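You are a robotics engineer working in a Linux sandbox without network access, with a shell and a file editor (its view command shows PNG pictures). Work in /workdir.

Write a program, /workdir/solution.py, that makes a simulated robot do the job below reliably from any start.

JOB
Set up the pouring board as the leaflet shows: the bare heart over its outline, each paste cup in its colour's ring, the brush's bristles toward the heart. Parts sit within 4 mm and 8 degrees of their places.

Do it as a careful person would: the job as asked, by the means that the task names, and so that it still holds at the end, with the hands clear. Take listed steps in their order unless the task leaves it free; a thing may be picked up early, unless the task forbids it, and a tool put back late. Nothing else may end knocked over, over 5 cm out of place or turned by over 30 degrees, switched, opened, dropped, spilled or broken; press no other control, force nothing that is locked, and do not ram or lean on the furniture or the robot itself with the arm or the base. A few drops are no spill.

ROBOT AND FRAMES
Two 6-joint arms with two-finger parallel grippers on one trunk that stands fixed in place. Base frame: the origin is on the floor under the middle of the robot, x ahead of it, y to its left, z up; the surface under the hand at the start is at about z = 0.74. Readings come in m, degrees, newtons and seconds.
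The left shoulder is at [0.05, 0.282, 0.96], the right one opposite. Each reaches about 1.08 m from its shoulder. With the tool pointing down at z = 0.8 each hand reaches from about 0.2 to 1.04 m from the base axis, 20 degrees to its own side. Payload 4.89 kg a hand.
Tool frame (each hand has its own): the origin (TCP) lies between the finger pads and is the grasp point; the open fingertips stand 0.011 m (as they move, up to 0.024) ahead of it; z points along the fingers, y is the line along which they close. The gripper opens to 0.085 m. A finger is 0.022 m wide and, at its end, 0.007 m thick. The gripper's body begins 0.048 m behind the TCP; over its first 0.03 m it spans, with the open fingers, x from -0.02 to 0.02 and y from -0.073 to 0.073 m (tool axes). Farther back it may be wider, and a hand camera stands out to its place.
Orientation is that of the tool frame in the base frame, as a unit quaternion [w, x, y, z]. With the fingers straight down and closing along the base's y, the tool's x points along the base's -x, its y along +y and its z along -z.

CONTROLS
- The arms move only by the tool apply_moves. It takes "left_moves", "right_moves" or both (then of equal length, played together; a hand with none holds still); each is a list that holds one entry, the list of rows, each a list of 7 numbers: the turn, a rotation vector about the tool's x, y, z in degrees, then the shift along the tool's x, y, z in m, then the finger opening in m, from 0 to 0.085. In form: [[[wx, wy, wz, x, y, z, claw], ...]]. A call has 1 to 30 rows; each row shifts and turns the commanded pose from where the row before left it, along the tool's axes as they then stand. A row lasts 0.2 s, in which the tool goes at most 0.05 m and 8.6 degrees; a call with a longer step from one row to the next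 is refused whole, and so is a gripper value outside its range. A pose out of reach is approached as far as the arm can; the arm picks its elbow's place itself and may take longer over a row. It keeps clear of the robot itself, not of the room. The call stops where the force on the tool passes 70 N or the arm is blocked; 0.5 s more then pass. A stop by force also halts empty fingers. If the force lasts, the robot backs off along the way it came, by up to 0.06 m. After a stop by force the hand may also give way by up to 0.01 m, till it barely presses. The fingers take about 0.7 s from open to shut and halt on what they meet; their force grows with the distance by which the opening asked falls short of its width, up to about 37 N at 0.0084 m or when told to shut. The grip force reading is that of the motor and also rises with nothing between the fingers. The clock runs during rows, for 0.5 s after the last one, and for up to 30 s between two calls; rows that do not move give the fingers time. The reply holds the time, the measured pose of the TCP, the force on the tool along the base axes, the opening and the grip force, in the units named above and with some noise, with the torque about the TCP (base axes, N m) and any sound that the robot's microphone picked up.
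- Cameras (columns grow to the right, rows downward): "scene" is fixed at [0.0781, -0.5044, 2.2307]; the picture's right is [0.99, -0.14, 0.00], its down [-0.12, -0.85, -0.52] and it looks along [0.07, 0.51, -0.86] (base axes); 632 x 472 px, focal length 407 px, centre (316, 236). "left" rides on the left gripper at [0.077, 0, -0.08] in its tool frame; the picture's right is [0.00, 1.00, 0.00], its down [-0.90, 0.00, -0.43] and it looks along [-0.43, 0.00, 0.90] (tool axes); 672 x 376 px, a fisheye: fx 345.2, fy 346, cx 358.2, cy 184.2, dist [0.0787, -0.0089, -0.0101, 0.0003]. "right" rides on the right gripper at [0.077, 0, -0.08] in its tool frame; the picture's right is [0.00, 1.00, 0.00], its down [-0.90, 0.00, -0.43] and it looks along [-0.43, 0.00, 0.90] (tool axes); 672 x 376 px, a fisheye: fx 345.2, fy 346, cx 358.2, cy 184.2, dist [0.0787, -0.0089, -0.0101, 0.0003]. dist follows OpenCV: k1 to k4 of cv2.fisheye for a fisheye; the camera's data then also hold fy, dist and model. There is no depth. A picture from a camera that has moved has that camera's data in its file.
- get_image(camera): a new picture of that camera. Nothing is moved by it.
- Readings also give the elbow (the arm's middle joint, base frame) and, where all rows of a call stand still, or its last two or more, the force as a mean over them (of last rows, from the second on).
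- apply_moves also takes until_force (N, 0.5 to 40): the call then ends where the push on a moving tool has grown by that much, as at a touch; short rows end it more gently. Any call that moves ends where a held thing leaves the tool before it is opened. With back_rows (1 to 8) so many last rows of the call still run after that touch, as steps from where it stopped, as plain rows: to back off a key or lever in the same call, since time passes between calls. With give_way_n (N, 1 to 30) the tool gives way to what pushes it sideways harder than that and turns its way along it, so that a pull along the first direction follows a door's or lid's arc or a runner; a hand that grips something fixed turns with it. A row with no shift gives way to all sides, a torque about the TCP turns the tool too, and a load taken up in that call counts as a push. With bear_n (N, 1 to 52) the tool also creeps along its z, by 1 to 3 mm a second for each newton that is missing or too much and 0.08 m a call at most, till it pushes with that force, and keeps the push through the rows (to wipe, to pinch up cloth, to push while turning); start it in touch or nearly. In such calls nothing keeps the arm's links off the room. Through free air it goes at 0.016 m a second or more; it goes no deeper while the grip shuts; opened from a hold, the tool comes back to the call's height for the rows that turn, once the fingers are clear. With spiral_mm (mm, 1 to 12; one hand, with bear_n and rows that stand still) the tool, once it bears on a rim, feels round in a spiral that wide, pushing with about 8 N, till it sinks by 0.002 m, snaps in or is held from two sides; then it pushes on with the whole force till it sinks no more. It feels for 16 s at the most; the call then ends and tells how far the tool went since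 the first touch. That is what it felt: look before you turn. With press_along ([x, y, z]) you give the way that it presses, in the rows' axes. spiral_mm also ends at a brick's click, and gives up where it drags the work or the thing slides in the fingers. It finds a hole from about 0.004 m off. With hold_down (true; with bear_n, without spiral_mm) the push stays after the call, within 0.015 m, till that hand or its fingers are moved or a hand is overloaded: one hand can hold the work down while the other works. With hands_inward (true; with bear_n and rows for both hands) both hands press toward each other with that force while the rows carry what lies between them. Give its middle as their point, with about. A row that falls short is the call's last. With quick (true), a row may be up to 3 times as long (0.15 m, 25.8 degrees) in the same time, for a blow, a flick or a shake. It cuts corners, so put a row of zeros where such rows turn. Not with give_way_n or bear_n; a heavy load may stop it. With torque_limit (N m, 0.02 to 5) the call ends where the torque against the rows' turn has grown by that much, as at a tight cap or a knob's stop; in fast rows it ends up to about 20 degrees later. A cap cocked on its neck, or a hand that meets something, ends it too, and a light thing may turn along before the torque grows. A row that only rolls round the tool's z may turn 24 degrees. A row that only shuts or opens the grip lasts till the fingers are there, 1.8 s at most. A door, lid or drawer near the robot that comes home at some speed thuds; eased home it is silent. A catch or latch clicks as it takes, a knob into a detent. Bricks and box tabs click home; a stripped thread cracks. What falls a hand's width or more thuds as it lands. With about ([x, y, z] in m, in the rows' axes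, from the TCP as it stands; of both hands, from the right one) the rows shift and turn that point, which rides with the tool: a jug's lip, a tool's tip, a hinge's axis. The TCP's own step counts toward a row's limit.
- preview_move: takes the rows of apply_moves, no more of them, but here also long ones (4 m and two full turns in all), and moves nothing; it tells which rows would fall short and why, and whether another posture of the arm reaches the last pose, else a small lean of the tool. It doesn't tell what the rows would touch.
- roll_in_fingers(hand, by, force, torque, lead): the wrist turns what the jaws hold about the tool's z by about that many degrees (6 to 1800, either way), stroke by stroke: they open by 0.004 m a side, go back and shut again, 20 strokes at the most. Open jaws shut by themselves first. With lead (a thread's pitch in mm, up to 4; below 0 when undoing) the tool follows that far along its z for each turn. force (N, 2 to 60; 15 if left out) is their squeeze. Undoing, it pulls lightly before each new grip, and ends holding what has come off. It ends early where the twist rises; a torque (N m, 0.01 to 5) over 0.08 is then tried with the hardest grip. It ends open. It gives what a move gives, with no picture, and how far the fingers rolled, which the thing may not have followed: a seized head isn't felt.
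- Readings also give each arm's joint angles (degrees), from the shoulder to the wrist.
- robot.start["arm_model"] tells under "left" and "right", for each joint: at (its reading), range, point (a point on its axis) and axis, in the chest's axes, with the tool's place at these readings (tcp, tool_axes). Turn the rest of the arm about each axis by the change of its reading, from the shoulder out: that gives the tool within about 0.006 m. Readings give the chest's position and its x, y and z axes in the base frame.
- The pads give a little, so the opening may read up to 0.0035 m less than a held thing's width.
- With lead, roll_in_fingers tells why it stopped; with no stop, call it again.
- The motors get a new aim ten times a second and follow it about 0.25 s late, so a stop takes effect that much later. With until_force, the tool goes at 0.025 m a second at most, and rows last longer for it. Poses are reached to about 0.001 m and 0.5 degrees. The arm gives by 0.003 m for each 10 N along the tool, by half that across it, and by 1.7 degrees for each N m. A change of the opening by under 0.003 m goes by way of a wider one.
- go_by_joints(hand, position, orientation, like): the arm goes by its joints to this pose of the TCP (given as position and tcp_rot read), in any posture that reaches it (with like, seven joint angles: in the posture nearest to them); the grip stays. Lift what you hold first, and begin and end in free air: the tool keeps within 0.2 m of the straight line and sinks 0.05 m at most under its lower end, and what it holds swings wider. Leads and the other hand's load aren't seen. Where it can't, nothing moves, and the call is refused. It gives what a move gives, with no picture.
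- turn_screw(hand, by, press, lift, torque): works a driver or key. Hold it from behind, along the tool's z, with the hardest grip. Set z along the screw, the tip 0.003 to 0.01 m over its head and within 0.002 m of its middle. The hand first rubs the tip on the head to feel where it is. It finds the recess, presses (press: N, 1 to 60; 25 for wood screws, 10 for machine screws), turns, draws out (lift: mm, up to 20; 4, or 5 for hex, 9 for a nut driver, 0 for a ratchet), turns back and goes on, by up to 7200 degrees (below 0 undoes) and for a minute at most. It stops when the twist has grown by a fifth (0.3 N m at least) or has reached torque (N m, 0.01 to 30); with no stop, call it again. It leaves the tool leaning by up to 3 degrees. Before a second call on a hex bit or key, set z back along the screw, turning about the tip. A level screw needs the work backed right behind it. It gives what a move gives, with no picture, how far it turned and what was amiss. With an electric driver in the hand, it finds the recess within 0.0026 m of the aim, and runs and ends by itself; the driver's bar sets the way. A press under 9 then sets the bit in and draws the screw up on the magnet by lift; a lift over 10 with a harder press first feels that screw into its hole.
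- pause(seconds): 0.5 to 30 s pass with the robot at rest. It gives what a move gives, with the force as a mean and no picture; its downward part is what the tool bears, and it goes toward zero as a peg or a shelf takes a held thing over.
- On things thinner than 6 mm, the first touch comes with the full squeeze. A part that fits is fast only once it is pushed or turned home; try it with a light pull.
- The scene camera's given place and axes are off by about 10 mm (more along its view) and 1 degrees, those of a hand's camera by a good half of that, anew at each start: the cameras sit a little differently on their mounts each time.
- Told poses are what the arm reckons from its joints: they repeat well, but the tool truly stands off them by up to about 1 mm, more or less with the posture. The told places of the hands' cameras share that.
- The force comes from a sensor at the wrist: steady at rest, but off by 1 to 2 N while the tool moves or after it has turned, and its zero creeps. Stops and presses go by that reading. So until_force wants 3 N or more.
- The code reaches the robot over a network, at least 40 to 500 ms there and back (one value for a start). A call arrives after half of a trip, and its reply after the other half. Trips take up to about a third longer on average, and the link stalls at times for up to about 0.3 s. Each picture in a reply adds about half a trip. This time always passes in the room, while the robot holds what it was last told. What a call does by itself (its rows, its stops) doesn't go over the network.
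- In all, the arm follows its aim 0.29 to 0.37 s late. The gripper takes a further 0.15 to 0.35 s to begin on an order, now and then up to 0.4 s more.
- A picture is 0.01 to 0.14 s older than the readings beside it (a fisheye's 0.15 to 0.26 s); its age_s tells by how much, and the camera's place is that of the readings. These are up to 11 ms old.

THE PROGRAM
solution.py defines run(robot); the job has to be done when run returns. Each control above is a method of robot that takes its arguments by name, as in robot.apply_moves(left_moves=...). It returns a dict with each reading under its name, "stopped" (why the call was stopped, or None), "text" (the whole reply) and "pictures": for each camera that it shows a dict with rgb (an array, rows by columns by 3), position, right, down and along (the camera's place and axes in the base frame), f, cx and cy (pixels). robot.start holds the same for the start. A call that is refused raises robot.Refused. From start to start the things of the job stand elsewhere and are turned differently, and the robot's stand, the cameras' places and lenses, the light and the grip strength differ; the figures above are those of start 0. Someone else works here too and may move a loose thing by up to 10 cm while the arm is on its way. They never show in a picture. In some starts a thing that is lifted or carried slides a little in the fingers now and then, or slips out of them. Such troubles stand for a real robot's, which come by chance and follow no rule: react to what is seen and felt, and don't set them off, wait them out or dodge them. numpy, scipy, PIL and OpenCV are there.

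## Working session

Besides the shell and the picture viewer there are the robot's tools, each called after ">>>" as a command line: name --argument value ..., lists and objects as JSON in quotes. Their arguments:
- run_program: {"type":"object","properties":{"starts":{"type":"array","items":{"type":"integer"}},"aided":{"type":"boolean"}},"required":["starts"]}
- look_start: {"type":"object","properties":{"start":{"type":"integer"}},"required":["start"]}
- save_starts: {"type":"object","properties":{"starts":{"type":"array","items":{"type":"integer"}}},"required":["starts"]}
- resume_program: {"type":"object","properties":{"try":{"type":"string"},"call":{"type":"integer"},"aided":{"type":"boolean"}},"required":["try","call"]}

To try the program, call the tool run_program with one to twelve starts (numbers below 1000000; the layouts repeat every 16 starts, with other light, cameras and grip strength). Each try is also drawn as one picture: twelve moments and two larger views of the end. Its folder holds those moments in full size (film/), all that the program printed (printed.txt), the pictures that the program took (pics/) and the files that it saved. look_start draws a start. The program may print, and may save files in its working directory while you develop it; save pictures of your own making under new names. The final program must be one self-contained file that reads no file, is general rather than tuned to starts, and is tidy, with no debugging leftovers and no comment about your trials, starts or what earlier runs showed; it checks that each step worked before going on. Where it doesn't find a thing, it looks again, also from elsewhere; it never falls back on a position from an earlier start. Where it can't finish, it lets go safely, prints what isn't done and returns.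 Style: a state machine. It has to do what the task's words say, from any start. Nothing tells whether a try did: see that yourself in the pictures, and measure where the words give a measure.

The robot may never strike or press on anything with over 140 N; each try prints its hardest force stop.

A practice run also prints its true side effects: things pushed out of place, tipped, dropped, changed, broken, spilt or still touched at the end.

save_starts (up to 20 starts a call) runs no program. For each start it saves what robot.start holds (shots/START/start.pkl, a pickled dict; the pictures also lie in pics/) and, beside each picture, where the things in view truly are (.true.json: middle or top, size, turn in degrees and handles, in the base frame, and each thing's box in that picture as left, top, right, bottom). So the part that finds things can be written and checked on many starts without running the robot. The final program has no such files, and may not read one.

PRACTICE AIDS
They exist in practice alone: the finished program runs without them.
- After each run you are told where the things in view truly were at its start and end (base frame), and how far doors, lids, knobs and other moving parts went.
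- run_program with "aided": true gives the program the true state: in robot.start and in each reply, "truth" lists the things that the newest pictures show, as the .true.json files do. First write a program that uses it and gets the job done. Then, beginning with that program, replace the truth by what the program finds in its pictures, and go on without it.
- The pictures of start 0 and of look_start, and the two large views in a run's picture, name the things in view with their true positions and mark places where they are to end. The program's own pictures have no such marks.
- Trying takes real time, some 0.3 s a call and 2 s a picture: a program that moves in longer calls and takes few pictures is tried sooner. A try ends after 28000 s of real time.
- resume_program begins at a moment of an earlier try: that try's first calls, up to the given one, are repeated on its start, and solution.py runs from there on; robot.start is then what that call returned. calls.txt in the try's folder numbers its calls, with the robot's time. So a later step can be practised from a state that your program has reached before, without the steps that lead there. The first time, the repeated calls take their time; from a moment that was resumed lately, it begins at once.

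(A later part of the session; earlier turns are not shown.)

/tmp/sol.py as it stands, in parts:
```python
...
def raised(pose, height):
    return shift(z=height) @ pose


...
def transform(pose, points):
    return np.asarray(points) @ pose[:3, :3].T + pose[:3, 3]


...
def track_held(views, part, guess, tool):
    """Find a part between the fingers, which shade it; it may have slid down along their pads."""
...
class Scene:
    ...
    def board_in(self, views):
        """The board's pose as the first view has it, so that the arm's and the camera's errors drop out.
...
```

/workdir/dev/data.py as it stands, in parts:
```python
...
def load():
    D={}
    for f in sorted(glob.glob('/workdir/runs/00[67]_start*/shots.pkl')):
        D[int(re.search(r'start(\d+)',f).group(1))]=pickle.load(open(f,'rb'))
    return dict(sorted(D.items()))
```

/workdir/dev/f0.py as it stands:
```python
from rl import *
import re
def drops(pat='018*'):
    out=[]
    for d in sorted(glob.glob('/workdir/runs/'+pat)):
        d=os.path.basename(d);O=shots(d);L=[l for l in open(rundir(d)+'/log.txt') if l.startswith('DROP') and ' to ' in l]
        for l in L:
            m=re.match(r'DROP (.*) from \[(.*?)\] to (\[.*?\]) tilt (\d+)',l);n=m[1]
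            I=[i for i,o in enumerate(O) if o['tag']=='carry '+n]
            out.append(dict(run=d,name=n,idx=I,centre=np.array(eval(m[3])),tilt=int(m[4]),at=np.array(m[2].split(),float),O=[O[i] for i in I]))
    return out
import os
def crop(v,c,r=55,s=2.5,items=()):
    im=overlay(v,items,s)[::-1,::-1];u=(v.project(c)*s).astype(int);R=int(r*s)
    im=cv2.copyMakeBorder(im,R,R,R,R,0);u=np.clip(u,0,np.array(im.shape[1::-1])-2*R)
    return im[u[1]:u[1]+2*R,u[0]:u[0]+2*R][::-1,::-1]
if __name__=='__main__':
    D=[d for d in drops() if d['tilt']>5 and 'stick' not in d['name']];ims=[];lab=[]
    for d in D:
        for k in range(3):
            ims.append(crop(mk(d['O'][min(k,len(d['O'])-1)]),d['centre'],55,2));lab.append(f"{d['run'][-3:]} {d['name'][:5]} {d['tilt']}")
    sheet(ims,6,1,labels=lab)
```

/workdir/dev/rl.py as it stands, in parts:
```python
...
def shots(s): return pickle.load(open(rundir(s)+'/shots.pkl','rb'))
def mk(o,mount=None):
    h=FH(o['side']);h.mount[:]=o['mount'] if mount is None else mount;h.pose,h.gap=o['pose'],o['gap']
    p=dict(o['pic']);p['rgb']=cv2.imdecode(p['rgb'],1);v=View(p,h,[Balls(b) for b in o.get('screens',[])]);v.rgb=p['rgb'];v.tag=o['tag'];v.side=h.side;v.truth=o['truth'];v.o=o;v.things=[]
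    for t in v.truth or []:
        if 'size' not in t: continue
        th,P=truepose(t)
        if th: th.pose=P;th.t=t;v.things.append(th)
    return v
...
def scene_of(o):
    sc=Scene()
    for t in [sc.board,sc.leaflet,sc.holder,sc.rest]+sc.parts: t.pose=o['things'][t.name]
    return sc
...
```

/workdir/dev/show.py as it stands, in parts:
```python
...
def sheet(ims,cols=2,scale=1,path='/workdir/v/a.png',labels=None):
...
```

View /workdir/runs/027_start126/film.png

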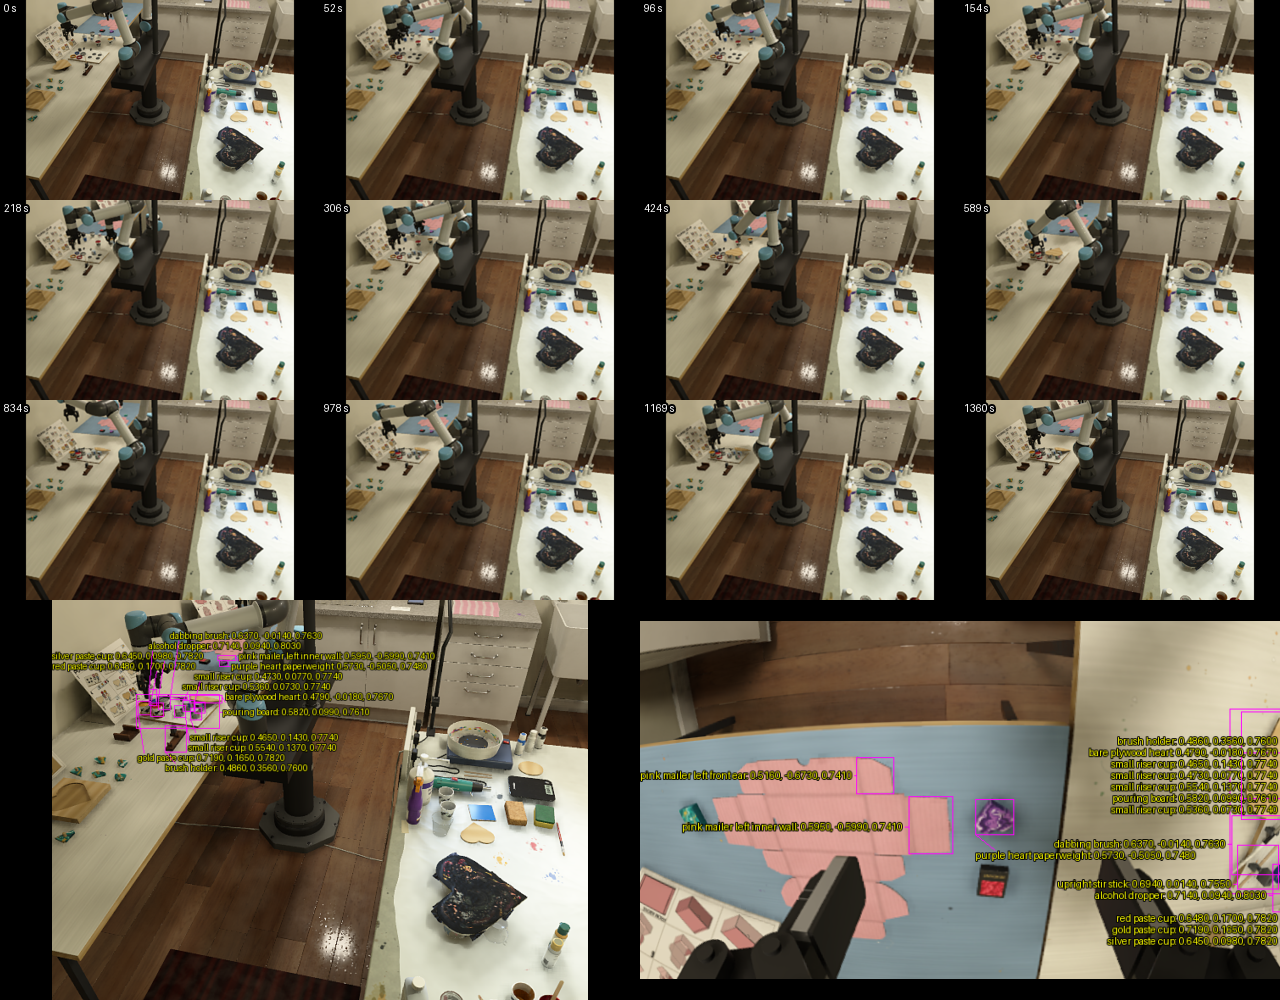

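```bash
cd /workdir/dev; cat rl.py | head -60; grep -n "def crop" -A10 f0.py; cat > g3.py <<'EOF'
from f0 import *
ims=[]
for run,idx in (('027_start126',(69,70)),('027_start130',(77,78,79,80))):
    O=shots(run)
    for i in idx:
        o=O[i];t=[t for t in o['truth'] if 'stir' in t['name']];print(run,i,o['tag'],o['side'],t and {k:t[0][k] for k in('centre','tilt','yaw')},o['tool'][:3,3],o['things']['stir stick'][:3,3])
        v=mk(o);ims.append(crop(v,transform(o['things']['stir stick'],(0,0,0.03)),130,1.5))
sheet(ims,3,1)
EOF
python g3.py
```

```text
from pv import *
import glob
def rundir(s): return sorted(glob.glob(f'/workdir/runs/*_start{s}'))[-1] if isinstance(s,int) else '/workdir/runs/'+s
def shots(s): return pickle.load(open(rundir(s)+'/shots.pkl','rb'))
def mk(o,mount=None):
    h=FH(o['side']);h.mount[:]=o['mount'] if mount is None else mount;h.pose,h.gap=o['pose'],o['gap']
    p=dict(o['pic']);p['rgb']=cv2.imdecode(p['rgb'],1);v=View(p,h,[Balls(b) for b in o.get('screens',[])]);v.rgb=p['rgb'];v.tag=o['tag'];v.side=h.side;v.truth=o['truth'];v.o=o;v.things=[]
    for t in v.truth or []:
        if 'size' not in t: continue
        th,P=truepose(t)
        if th: th.pose=P;th.t=t;v.things.append(th)
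    return v
def views(s,idx=None):
    O=shots(s);M={o['side']:o['mount'] for o in O}
    return [mk(O[i],M[O[i]['side']]) for i in (range(len(O)) if idx is None else idx)]
def scene_of(o):
    sc=Scene()
    for t in [sc.board,sc.leaflet,sc.holder,sc.rest]+sc.parts: t.pose=o['things'][t.name]
    return sc
def plain(v): return v.rgb[::-1,::-1,::-1]
if __name__=='__main__':
    s=sys.argv[1];s=int(s) if s.isdigit() else s;idx=list(eval(sys.argv[2]));V=views(s,idx)
    sheet([plain(v) for v in V],int(sys.argv[3]),float(sys.argv[4]),labels=[f'{i} {v.tag} {v.side[0]}' for i,v in zip(idx,V)])
13:def crop(v,c,r=55,s=2.5,items=()):
14-    im=overlay(v,items,s)[::-1,::-1];u=(v.project(c)*s).astype(int);R=int(r*s)
15-    im=cv2.copyMakeBorder(im,R,R,R,R,0);u=np.clip(u,0,np.array(im.shape[1::-1])-2*R)
16-    return im[u[1]:u[1]+2*R,u[0]:u[0]+2*R][::-1,::-1]
17-if __name__=='__main__':
18-    D=[d for d in drops() if d['tilt']>5 and 'stick' not in d['name']];ims=[];lab=[]
19-    for d in D:
20-        for k in range(3):
21-            ims.append(crop(mk(d['O'][min(k,len(d['O'])-1)]),d['centre'],55,2));lab.append(f"{d['run'][-3:]} {d['name'][:5]} {d['tilt']}")
22-    sheet(ims,6,1,labels=lab)
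027_start126 69 aim stir stick right {'centre': [0.708, 0.028, 0.814], 'tilt': 9, 'yaw': 178.0} [0.709 0.035 0.892] [0.71  0.035 0.792]
027_start126 70 aim stir stick left {'centre': [0.708, 0.029, 0.814], 'tilt': 9, 'yaw': 178.0} [0.709 0.035 0.892] [0.71  0.035 0.792]
027_start130 77 aim stir stick left {'centre': [0.663, 0.088, 0.822], 'tilt': 15, 'yaw': -89.0} [0.668 0.082 0.891] [0.668 0.082 0.791]
027_start130 78 aim stir stick right {'centre': [0.662, 0.088, 0.822], 'tilt': 15, 'yaw': -89.0} [0.668 0.082 0.891] [0.668 0.082 0.791]
027_start130 79 aim stir stick left {'centre': [0.667, 0.093, 0.825], 'tilt': 22, 'yaw': -88.0} [0.667 0.081 0.892] [0.667 0.08  0.792]
027_start130 80 aim stir stick right {'centre': [0.667, 0.094, 0.825], 'tilt': 22, 'yaw': -88.0} [0.667 0.081 0.892] [0.667 0.08  0.792]
```

View /workdir/v/a.png

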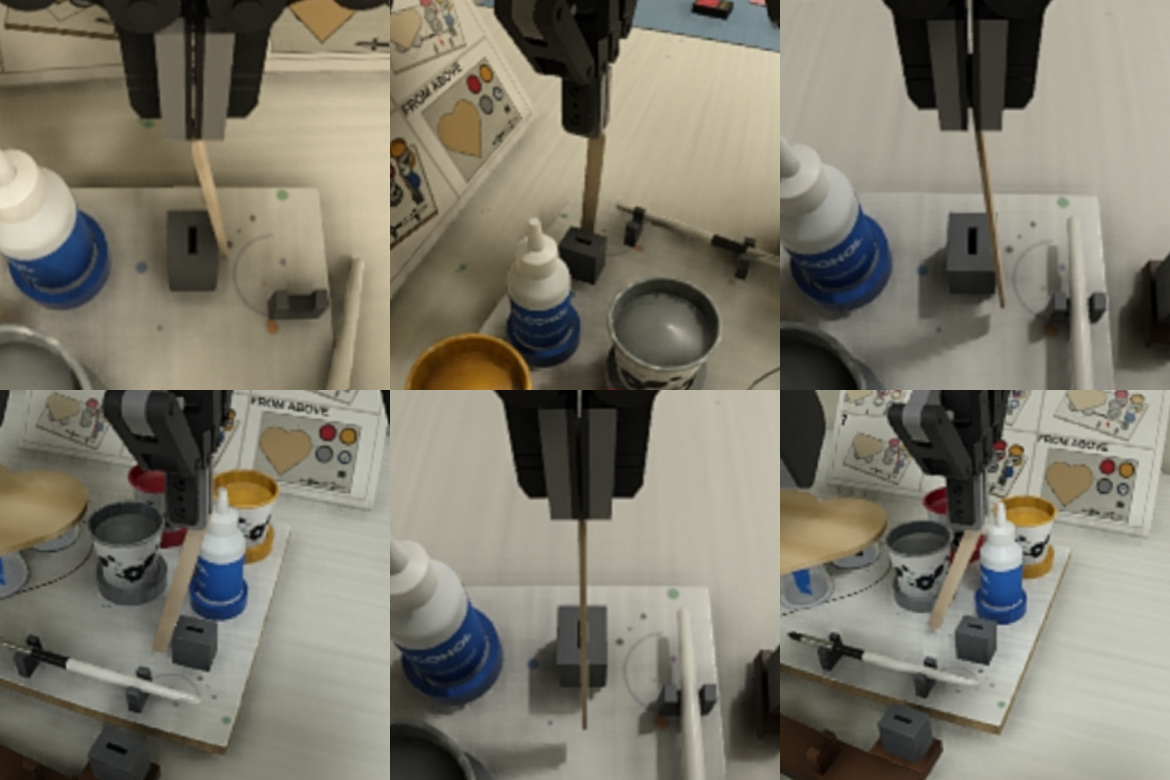

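```bash
cd /workdir; cat > dev/slides.py <<'EOF'
import glob,re,collections,sys
N=collections.Counter()
for f in sorted(glob.glob('/workdir/runs/0[12]*/log.txt')):
    last=None;n=0
    for l in open(f):
        m=re.match(r'plan .* cpu\d+ (.*) (left|right) lean (\d+),(\d+)',l)
        if m: last=m[1];n=0
        m=re.match(r'  aim .*err \[(.*?)\] tilt (\S+).* (\S+)/(\S+)/(\S+)mm/(\S+)',l)
        if m and last!='heart':
            n+=1
            if n>1: continue
            e=[float(x) for x in m[1].split()];N[last.split()[-1][:5] if 'riser' not in last else 'riser']+=1
            if float(m[5])>5 or abs(e[2])>4: print(f.split('/')[-2],last,e,m[2],m[3],m[5])
print(N)
EOF
python dev/slides.py; sed -n 1,40p dev/p2.py
```

```text
from rl import *
O=shots(103);ims=[]
for i in (46,47,48):
    v=mk(O[i]);sc=scene_of(O[i]);p=sc.cups[1];sol=sc.solids(p)
    s=track([v],p,p.pose,solids=sol);f=fit([v],p,p.pose,shift(*p.pose[:3,3]),p.slack(p.pose)[1],sol)
    print(i,transform(inverse(p.pose),v.eye),(s.pose-p.pose)[:3,3],s.support,s.seen,'|',(f.pose-p.pose)[:3,3],f.support,f.seen)
    ims+=[overlay(v,[(p,p.pose)]),overlay(v,[(p,s.pose)])]
sheet(ims[2:],2,1)Traceback (most recent call last):
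  File "/workdir/dev/slides.py", line 12, in <module>
    e=[float(x) for x in m[1].split()];N[last.split()[-1][:5] if 'riser' not in last else 'riser']+=1
                                                                 ^^^^^^^^^^^^^^^^^^^
TypeError: argument of type 'NoneType' is not iterable
```

```bash
cd /workdir; sed -i "s/if m and last!='heart':/if m and last not in('heart',None):/" dev/slides.py; python dev/slides.py
```

```text
011_start22 riser cup 2 [-1.0, -0.9, -0.9] 0.2/1 0.53 6.0
011_start22 dropper [3.3, 4.0, -4.3] 4.7/0 0.84 4.5
012_start32 riser cup 3 [-0.2, -2.9, 4.0] 0.6/1 0.92 6.1
012_start36 riser cup 3 [2.2, 4.3, -1.7] 3.1/1 0.78 6.5
012_start36 brush [0.3, 0.6, -0.1] 0.2/18 0.47 12.5
012_start37 stir stick [0.8, 3.9, 0.7] 2.9/1 0.98 5.5
013_start40 riser cup 1 [-1.4, 2.9, -2.1] 2.6/0 0.86 5.3
013_start40 riser cup 4 [1.5, 3.3, -2.9] 3.1/1 0.95 5.7
013_start41 brush [0.8, 5.0, 2.7] 9.3/18 0.55 5.6
013_start41 brush [-0.9, -0.5, -4.7] 10.4/17 0.89 4.8
013_start42 riser cup 4 [2.8, 3.9, -1.6] 2.5/1 0.96 5.2
013_start42 dropper [-3.5, 3.9, -8.9] 3.1/1 0.90 9.0
013_start43 riser cup 1 [4.9, 1.3, -2.2] 1.8/1 0.92 5.6
013_start43 riser cup 3 [3.6, 2.2, -1.6] 1.9/2 0.90 5.6
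013_start43 dropper [-2.2, 2.3, -5.9] 2.8/0 0.96 6.4
013_start46 red paste cup [-0.3, -1.0, -0.9] 0.2/1 0.98 9.0
013_start46 stir stick [2.1, -0.6, 25.4] 0.4/1 0.99 0.8
013_start46 stir stick [-4.7, -0.7, 0.7] 3.3/2 0.97 5.3
013_start47 riser cup 3 [2.4, 4.7, -1.0] 1.1/1 0.94 7.0
013_start47 dropper [2.7, 2.8, -6.4] 2.5/0 0.92 6.4
013_start47 stir stick [-0.2, 4.3, -0.0] 3.8/1 0.95 6.6
015_start65 stir stick [0.0, 2.6, 4.5] 1.5/3 0.82(0.73) 5.4
015_start67 stir stick [0.8, 0.2, -23.2] 2.2/3 0.73(0.67) 22.7
015_start72 stir stick [-0.7, -1.0, -6.2] 2.5/2 0.95(0.94) 8.5
019_start106 dropper [-0.5, -0.1, -8.0] 0.1/2 0.72 6.3
019_start108 stir stick [-0.6, -0.8, -1.0] 2.2/179 0.91(0.89) 7.2
019_start109 dropper [2.6, -2.1, 6.2] 0.3/1 0.80 4.5
021_start110 riser cup 3 [-1.0, -0.6, 1.2] 99.3/96 0.44 5.6
021_start111 riser cup 3 [1.5, 1.1, 4.7] 0.1/1 0.64 3.3
027_start126 stir stick [-4.4, 7.0, 36.7] 2.5/9 0.70(0.41) 4.0
027_start130 stir stick [6.0, -6.1, 26.2] 0.5/15 0.48(0.41) 22.6
027_start135 stir stick [0.8, -0.2, 9.7] 1.9/2 0.93(0.93) 12.9
Counter({'riser': 285, 'cup': 202, 'stick': 74, 'dropp': 73, 'brush': 63})
```

```bash
cd /workdir/dev; cat > g4.py <<'EOF'
# collect stick aim pairs
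from f0 import *
import os
out=[]
for d in sorted(glob.glob('/workdir/runs/0[12]*')):
    r=os.path.basename(d)
    if r<'015' or not os.path.exists(d+'/shots.pkl'): continue
    O=shots(r)
    for a,b in zip(O,O[1:]):
        if a['tag']==b['tag']=='aim stir stick' and a['side']!=b['side'] and np.allclose(a['tool'],a['pose']) and np.allclose(a['tool'],b['tool']):
            t=[t for o in (a,b) for t in o['truth'] or [] if 'stir' in t['name']]
            if t: out.append((r,a,b,t[0]))
pickle.dump(out,open('/tmp/aims.pkl','wb'));print(len(out))
EOF
python g4.py; cat > g5.py <<'EOF'
from f0 import *
A=pickle.load(open('/tmp/aims.pkl','rb'));E=[]
exec(sys.argv[1] if len(sys.argv)>1 else '')
t0=time.process_time()
for n,(r,a,b,t) in enumerate(A):
    V=[mk(a),mk(b)];sc=scene_of(a);p=sc.tools[1];sc.board_in(V);row=[]
    true_slide=transform(p.pose,(0,0,0.057))[2]-t['centre'][2]
    for s in ((0,0.012,0.025,0.038) if true_slide<0.004 else (0,)):
        g=raised(p.pose,s);x=track_held(V,p,g,a['tool']);P=x.pose if x.unanimous else g
        e=(transform(P,(0,0,0.057))-t['centre'])*1000;E.append((s,*e,x.unanimous));row.append((e[2],x))
    if max(abs(e) for e,x in row)>4 or true_slide>0.004: print(n,r,f'slide {true_slide*1000:.0f} tilt {t["tilt"]}',*[f'{e:.0f}({x.support:.2f},{x.least:.2f},{x.seen:.2f})' for e,x in row])
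E=np.array(E);print(len(E),'bad',(abs(E[:,3])>4).sum(),'bad s=0',(abs(E[E[:,0]==0,3])>4).sum(),'xy',np.percentile(np.hypot(E[:,1],E[:,2]),[50,90,97]),f'{(time.process_time()-t0)/len(E):.2f}s')
EOF
python g5.py "Stick.play=((0,0,0.045,0,8*DEG,0),Stick.play[1])"
```

```text
61
2 015_start65 slide 0 tilt 5 1(0.97,0.93,0.46) 0(0.95,0.91,0.48) 13(0.81,0.75,0.53) 2(0.89,0.83,0.50)
6 015_start67 slide -43 tilt 1 -42(0.69,0.58,0.59) -25(0.79,0.70,0.52) 1(0.96,0.96,0.39) 1(0.95,0.94,0.40)
11 015_start72 slide 0 tilt 2 -9(0.94,0.92,0.53) 24(0.76,0.68,0.57) 20(0.82,0.80,0.56) 22(0.94,0.91,0.55)
16 017_start76 slide -0 tilt 3 0(0.98,0.96,0.45) 0(0.98,0.96,0.45) 0(0.98,0.96,0.44) 11(0.86,0.78,0.40)
25 019_start107 slide -0 tilt 178 1(0.95,0.88,0.55) 1(0.95,0.88,0.55) 25(0.46,0.22,0.68) 1(0.95,0.87,0.55)
30 026_start115 slide 0 tilt 2 2(0.95,0.95,0.34) 2(0.95,0.83,0.36) 1(0.96,0.87,0.34) 52(0.55,0.55,0.30)
34 026_start119 slide 0 tilt 3 1(0.98,0.98,0.57) 1(0.98,0.98,0.57) 11(0.87,0.77,0.51) 1(0.98,0.97,0.57)
40 026_start124 slide -0 tilt 4 -0(0.98,0.97,0.59) -0(0.99,0.98,0.60) 16(0.69,0.52,0.58) -0(0.99,0.98,0.59)
43 027_start126 slide 35 tilt 9 37(0.70,0.41,0.55)
48 027_start128 slide 0 tilt 5 0(0.97,0.97,0.28) 12(0.97,0.97,0.29) 25(0.65,0.65,0.27) 38(0.64,0.64,0.27)
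51 027_start130 slide 26 tilt 15 26(0.48,0.41,0.48)
52 027_start130 slide 24 tilt 22 -10(0.64,0.42,0.68)
57 027_start135 slide 23 tilt 2 10(0.93,0.93,0.64)
58 027_start135 slide 10 tilt 0 -0(0.93,0.92,0.67)
229 bad 19 bad s=0 6 xy [0.936 2.217 4.02 ] 0.08s
```

```bash
cd /workdir; wc -l src/*.py; cat src/70_job.py
```

```text
   34 src/00_head.py
   83 src/10_geometry.py
  159 src/20_arm.py
   87 src/30_view.py
  336 src/35_edges.py
  515 src/40_things.py
  178 src/45_scene.py
   75 src/55_hand.py
  149 src/60_plan.py
  405 src/70_job.py
 2021 total


# ---------------------------------------------------------------------------------------------
# The job
# ---------------------------------------------------------------------------------------------

SURVEY_SPOTS = {"right": [(0.42, -0.22), (0.78, -0.22)],
                "left": [(0.42, 0.15), (0.76, 0.15), (0.76, 0.48), (0.42, 0.48)]}
SEARCH_SPOTS = list(product((0.7, 0.48, 0.92), (-0.15, 0.15, 0.42)))
SWINGS = np.array([0, 60, -60]) * DEG
TALLEST = TABLE_Z + 0.115
SQUEEZE = 0.009
MOST_TRIES, MOST_AIMS, MOST_TROUBLES = 9, 6, 25


class State(Enum):
    SURVEY = auto()
    CALIBRATE = auto()
    SEARCH = auto()
    PLAN = auto()
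    APPROACH = auto()
    GRASP = auto()
    CARRY = auto()
    AIM = auto()
    SET_DOWN = auto()
    CHECK = auto()
    INSPECT = auto()
    RECOVER = auto()
    FINISH = auto()
    END = auto()


class Job:
    """The state machine.  Each state is the method of its name, which returns the next state."""

    def __init__(self, robot):
        self.robot = robot
        self.hands = [Hand(robot, "right"), Hand(robot, "left")]
        self.scene = Scene()
        self.views = []
        self.move, self.last_seen = None, None
        self.holding, self.dropped = False, False
        self.tries, self.aims, self.troubles = Counter(), 0, 0

    def run(self):
        state = State.SURVEY
        while state is not State.END:
            try:
                state = getattr(self, state.name.lower())()
            except (Trouble, self.robot.Refused) as trouble:
                print(f"{state.name}: {trouble}")
                self.troubles += 1
                if state is State.FINISH:
                    state = State.END
                else:
                    hopeless = self.troubles > MOST_TROUBLES or not self.scene.mapped
                    state = State.FINISH if hopeless else State.RECOVER
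        undone = [part.name for part in self.scene.parts if part.seat is None]
        print("Not done: " + ", ".join(undone) if undone else "The pouring board is set up.")

    # States ----------------------------------------------------------------------------------

    def survey(self):
        """Look over the table from above and find the board and the leaflet."""
        scene = self.scene
        for lean in (-8 * DEG, 10 * DEG):
            for hand in self.hands:
                for x, y in SURVEY_SPOTS[hand.side]:
                    hand.go(pointing((x, y, 1.08), 0, lean))
                    self.views.append(hand.look())
                hand.go(hand.home)
            for thing, view in product((scene.board, scene.leaflet), self.views[::-1]):
                if thing.pose is None:
                    scene.locate(thing, [view], 0.5)
            if scene.board.pose is not None and scene.leaflet.pose is not None:
                return State.CALIBRATE
        raise Trouble("the board and the leaflet are not both to be seen")

    def calibrate(self):
        """Learn how each camera sits from views all round the board."""
        scene = self.scene
        for distance in (0.29, 0.25, 0.33):
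            views = [self.look_at(hand, scene.board.outline(), distance, swing * DEG)
                     for hand in self.hands for swing in (-100, -50, 0, 50, 100)]
            self.views += filter(None, views)
            if calibrate(self.views, scene.board, [hand.mount for hand in self.hands]) > 0.7:
                scene.locate(scene.leaflet, self.views)
                return State.SEARCH
        raise Trouble("the views of the board do not agree")

    def search(self):
        """Find what is missing, from ever more places; the likeliest place comes first."""
        scene = self.scene
        found = State.INSPECT if self.dropped else State.PLAN
        if scene.complete(self.views):
            return found
        likely = self.last_seen if scene.mapped else scene.holder.pose if scene.missing()[0] in scene.tools else None
        near = [] if likely is None else [(likely[:2, 3], swing) for swing in SWINGS]
        for places in (near, [(spot, swing) for swing in (0, 70 * DEG) for spot in SEARCH_SPOTS]):
            for spot, swing in places:
                views = self.look_over((*spot, TABLE_Z + 0.05), 0.28, [swing])
                self.views += views
                if views and scene.complete(self.views):
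                    return found
            if scene.mapped and all(self.find_fallen(thing) for thing in scene.missing()):
                return found
        print("Not found: " + ", ".join(thing.name for thing in scene.missing()))
        return State.FINISH

    def plan(self):
        """Choose the next move in the leaflet's order: a direct one, one to a stop, or one that makes room."""
        choices = self.scene.next_choices()
        if not choices:
            return State.INSPECT
        hopeful = [(part, seat) for part, seat in choices if self.tries[part] < MOST_TRIES]
        moves = chain((self.first_move(part, part.pose, seat, stops) for stops in range(3) for part, seat in hopeful),
                      (self.clearing_move(part, seat) for part, seat in hopeful))
        self.move = move = next(filter(None, moves), None)
        if move is None:
            print(f"No way is left to move the {choices[0][0].name}.")
            return State.FINISH
        self.tries[move.part] += 1
        move.part.tried += [move.take.grasp, move.leave.grasp]
        return State.APPROACH

    def approach(self):
        """Come to the part in stages, looking at each whether it is still where it was."""
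        hand, part, take = self.move.hand, self.move.part, self.move.take
        self.park(self.other(hand))
        hand.grip(take.approach[0][1])
        self.travel(hand, take.hover)
        solids, change = self.scene.solids(part), np.eye(4)
        for stage, (pose, _) in enumerate(take.approach):
            if stage and hand.feel(change @ pose):
                raise Trouble(f"the fingers met something on the way to the {part.name}")
            sight = track([hand.look()], part, part.pose, 0.004 if stage else 0.012, solids=solids)
            if stage == 0 and sight.sure:
                change, part.pose = part.gripped(sight.pose) @ inverse(part.gripped(part.pose)), sight.pose
                hand.go(change @ pose, 0.4)
            elif not part.stays(sight, part.pose) and (stage == 0 or sight.seen > 0.3):
                raise Trouble(f"the {part.name} is not where it was")
        take.tilting = [(change @ pose, gap) for pose, gap in take.tilting]
        return State.GRASP

    def grasp(self):
        hand, part, grip, take = self.move.hand, self.move.part, self.move.grip, self.move.take
        if grip.grazing:
            hand.grip(grip.width + 0.006)
            hand.feel(raised(hand.pose, -2 * GRAZE), 0.001)
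        hand.grip(max(grip.width - SQUEEZE, 0))
        if not hand.holds(take.tilting[0][1] if take.tilting else grip.width):
            raise Trouble(f"the fingers did not shut on the {part.name}")
        self.holding, self.aims, part.seat = True, 0, None
        if take.tilting:
            hand.follow([pose for pose, _ in spread(take.tilting, 0.006)[1:]])
        hand.go(raised(hand.pose, part.lift), 0.4)
        return State.CARRY

    def carry(self):
        hand, part = self.move.hand, self.move.part
        self.check_hold()
        self.travel(hand, raised(self.move.leave.grasp, part.lift), 0.8)
        self.check_hold()
        part.pose = hand.pose @ inverse(self.move.grip.pose)
        return State.AIM

    def aim(self):
        """See how the part lies in the fingers and where its seat is, and aim anew from that."""
        move, scene = self.move, self.scene
        hand, part, other = move.hand, move.part, self.other(move.hand)
        self.aims += 1
        views = [] if part is scene.heart else [hand.look()]
        if part.flat:
            views += filter(None, [self.look_at(other, part.outline(), 0.28, face=part.face(), alone=False)])
            self.park(other)
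        if views:
            board = scene.board_in(views)
            sight = track_held(views, part, part.pose, hand.pose)
            if sight.unanimous:
                part.pose = sight.pose
                move.grip.pose = inverse(part.pose) @ hand.pose
            if move.seat is not None:
                move.target = board @ move.seat
        if self.aims > MOST_AIMS or not self.choose_leave(move.target):
            raise Trouble(f"the {part.name} cannot be set down as it is held")
        settled = close(hand.pose, raised(move.leave.grasp, part.lift), 0.012, 5 * DEG)
        return State.SET_DOWN if settled else State.CARRY

    def set_down(self):
        """Lower the part till it is felt to sit, and only then let go."""
        hand, part, leave = self.move.hand, self.move.part, self.move.leave
        over, under = raised(leave.grasp, part.lift), raised(leave.grasp, 0 if leave.tilting else -0.004)
        socketed = part.socket > 0.005 and (self.move.seat is not None or part in self.scene.tools)

        def perched():
            return hand.pose[2, 3] - leave.grasp[2, 3] > (max(0.005, 0.45 * part.socket) if socketed else 0.009)

        hand.go(over, 0.4)
        hand.go(raised(leave.grasp, part.socket + 0.008), 0.3)
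        hand.feel(under, 0.002)
        self.check_hold()
        if perched() and socketed:
            hand.seek_hole(part.spiral)
            hand.feel(raised(hand.pose, under[2, 3] - hand.pose[2, 3]), 0.002)
            self.check_hold()
        if perched():
            hand.go(raised(hand.pose, over[2, 3] - hand.pose[2, 3]), 0.3)
            return State.CARRY
        if leave.tilting:
            hand.follow([pose for pose, _ in spread(leave.tilting[::-1], 0.004)[1:]])
        if part.nestle is not None:
            hand.go(self.move.target @ part.nestle @ inverse(self.move.target) @ hand.pose, 0.04)
        hand.grip(leave.approach[-1][1])
        self.holding, part.pose = False, self.move.target
        for pose, _ in leave.approach[-2::-1]:
            hand.go(pose, 0.4)
        return State.CHECK

    def check(self):
        """See where the part has come to rest."""
        hand, part = self.move.hand, self.move.part
        if not self.examine(hand, part, self.move.seat, [] if part is self.scene.heart else [hand.look()]):
            raise Trouble(f"the {part.name} is not where it was left")
        self.move = None
        return State.PLAN

    def inspect(self):
        """Look over the board after a fall and at the end; what has left its place is moved again."""
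        scene, self.dropped = self.scene, False
        covered = [] if scene.heart.seat is None else scene.risers
        views = list(filter(None, [self.look_at(hand, scene.board.outline(), 0.32) for hand in self.hands]))
        for part in [part for part in scene.parts if part.seat is not None and part not in covered]:
            place = part.pose[:3, 3]
            views.sort(key=lambda view: view.slant(place))
            if not self.examine(self.nearer_first(place)[0], part, part.seat, views):
                print(f"INSPECT: the {part.name} is not to be seen in its place")
                self.tries[part] += 1
                self.lose(part)
                return State.SEARCH if self.tries[part] <= MOST_TRIES else State.FINISH
        return State.PLAN if scene.next_choices() else State.FINISH

    def recover(self):
        """After trouble, put a part that is still held down elsewhere, or else back off and look for it."""
        move = self.move
        if move is None:
            return State.SEARCH
        if self.holding and move.hand.holds(move.grip.width):
            move.seat, self.aims = None, 0
            return State.CARRY if any(map(self.choose_leave, self.scene.stops(move.part))) else State.FINISH
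        if self.holding:
            move.part.pose, self.dropped = move.hand.pose @ inverse(move.grip.pose), True
        self.move = None
        self.lose(move.part)
        self.let_go(move)
        return State.SEARCH

    def finish(self):
        """Put down whatever is still held and bring both hands clear."""
        if self.holding:
            self.move.hand.feel(raised(self.move.hand.pose, -0.25), 0.01)
            self.let_go(self.move)
        for hand in self.hands:
            self.park(hand)
        return State.END

    # Steps that the states share --------------------------------------------------------------

    def other(self, hand):
        return self.hands[hand is self.hands[0]]

    def nearer_first(self, place):
        return sorted(self.hands, key=lambda hand: abs(hand.shoulder[1] - place[1]))

    def obstacles(self, hand):
        load = [self.move.part] if self.holding and hand is self.move.hand else []
        return [*self.scene.obstacles(*load), self.other(hand).body()]

    def way_to(self, hand, end, gap=TRAVEL_GAP):
        laden = self.holding and hand is self.move.hand
        balls = laden_balls(self.move.part, self.move.grip) if laden else gripper_balls(hand.opening)
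        floor = TALLEST if self.scene.missing() else TABLE_Z
        return route(hand, hand.pose, end, balls, self.obstacles(hand), floor, gap)

    def travel(self, hand, end, pace=1.0):
        legs = self.way_to(hand, end) or self.way_to(hand, end, TRAVEL_GAP / 2)
        if legs is None:
            raise Trouble(f"the {hand.side} arm has no clear way")
        for pose, long_way in legs:
            if long_way or not close(hand.pose, pose, 0.002, DEG):
                hand.go(pose, pace, long_way)

    def park(self, hand):
        if not close(hand.pose, hand.home, 0.02, 5 * DEG):
            self.travel(hand, hand.home)

    def look_at(self, hand, points, distance, swing=0.0, face=None, alone=True):
        """A view of the points from that hand, or None where it can get to no good place for it."""
        if alone:
            self.park(self.other(hand))
        unknown = [slab(TALLEST)] if self.scene.missing() else []
        for pose in vantages(hand, points, distance, swing, face, self.obstacles(hand), unknown)[:8]:
            if self.way_to(hand, pose):
                with suppress(OutOfReach):
                    self.travel(hand, pose)
                    hand.grip(OPEN)
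                    return hand.look(self.other(hand).body())
        return None

    def look_over(self, place, distance, swings):
        """Views of a place on the table, one for each swing, from the nearer hand if it can."""
        around = circle(0, 0, 0.3 * distance, 8)[0] + place
        near, far = self.nearer_first(place)
        views = [self.look_at(near, around, distance, swing) or self.look_at(far, around, distance, swing)
                 for swing in swings]
        return list(filter(None, views))

    def examine(self, hand, part, seat, views):
        """Judge a part by the views, then by closer ones while doubt is left; return whether it was seen.

        One of the views can bear out that a flat part still sits, but is not enough to show that it does.
        """
        singles = [] if part.flat and part.seat is None else [[view] for view in views]
        partner = views[:1] if part.flat else []
        closer = (self.look_at(hand, part.outline(), 0.24, swing, part.face()) for swing in SWINGS[:2])
        found = False
        for chosen in chain(singles, ([*partner, view] for view in closer if view)):
            found |= self.scene.judge(part, chosen, seat)
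            if found and (seat is None or part.seat is not None):
                break
        return found

    def find_fallen(self, thing):
        """Look closely at what might be the thing after a fall; return whether it is found."""
        for guess in self.scene.leads(thing, self.views, self.last_seen)[:3] if thing.tumbles else []:
            views = self.look_over((guess @ thing.middle)[:3, 3], 0.25, SWINGS)
            if len(views) > 1:
                self.scene.confirm(thing, views, guess)
            if thing.pose is not None:
                return True
        return False

    def first_move(self, part, source, seat, stops):
        """The first of the moves that bring a part from source to its seat with so many stops, or None.

        A fallen part may first have to be laid down anew, and a round one is stood up before it is seated.
        """
        scene = self.scene
        if stops:
            targets = [stop for stop in scene.stops(part) if part.lies(stop) == (stops > 1) <= part.lies(source)]
        else:
            targets = [] if isinstance(part, Round) and part.lies(source) else [scene.board.pose @ seat]
        for target in targets:
            move = best_move(self.hands, part, source, target, scene.obstacles(part))
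            if move and (not stops or any(self.first_move(part, target, seat, fewer) for fewer in range(stops))):
                move.seat = None if stops else seat
                return move
        return None

    def clearing_move(self, part, seat):
        """A move that takes another waiting part out of this one's way, or None."""
        def frees(other, pose):
            was, other.pose = other.pose, pose
            way = any(self.first_move(part, part.pose, seat, stops) for stops in range(2))
            other.pose = was
            return way

        scene = self.scene
        others = [other for other in scene.parts if isinstance(other, Round) and other.seat is None
                  and other is not part and self.tries[other] < MOST_TRIES]
        for other in sorted(others, key=lambda other: apart(other.pose, part.pose)):
            for stop in scene.stops(other) if frees(other, None) else []:
                if not other.lies(stop) and frees(other, stop):
                    if move := best_move(self.hands, other, other.pose, stop, scene.obstacles(other)):
                        return move
        return None

    def check_hold(self):
        if not self.move.hand.holds(self.move.grip.width):
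            raise Trouble(f"the {self.move.part.name} has slipped out of the fingers")

    def choose_leave(self, target):
        """Choose how to leave the held part at the target; return whether there is a way."""
        move, hand = self.move, self.move.hand
        leaves = rate_stances(hand, move.part, target, move.grip, False, self.obstacles(hand))
        for leave in sorted(leaves, key=lambda leave: leave.cost + 8 * abs(leave.joints - hand.joints).sum())[:4]:
            if self.way_to(hand, raised(leave.grasp, move.part.lift)):
                move.leave, move.target = leave, target
                return True
        return False

    def let_go(self, move):
        """Open the fingers and draw them back along their own axis, as far as the arm can."""
        hand = move.hand
        hand.grip(max(hand.opening, move.leave.approach[-1][1]))
        self.holding = False
        back = between(hand.pose, hand.pose @ shift(z=-0.05), 0.008)
        hand.play(back[np.cumprod(solve_arm(hand.side, back)[1]) > 0])

    def lose(self, part):
        self.last_seen, self.views = part.pose, []
        self.scene.forget(part)


def run(robot):
    Job(robot).run()
```

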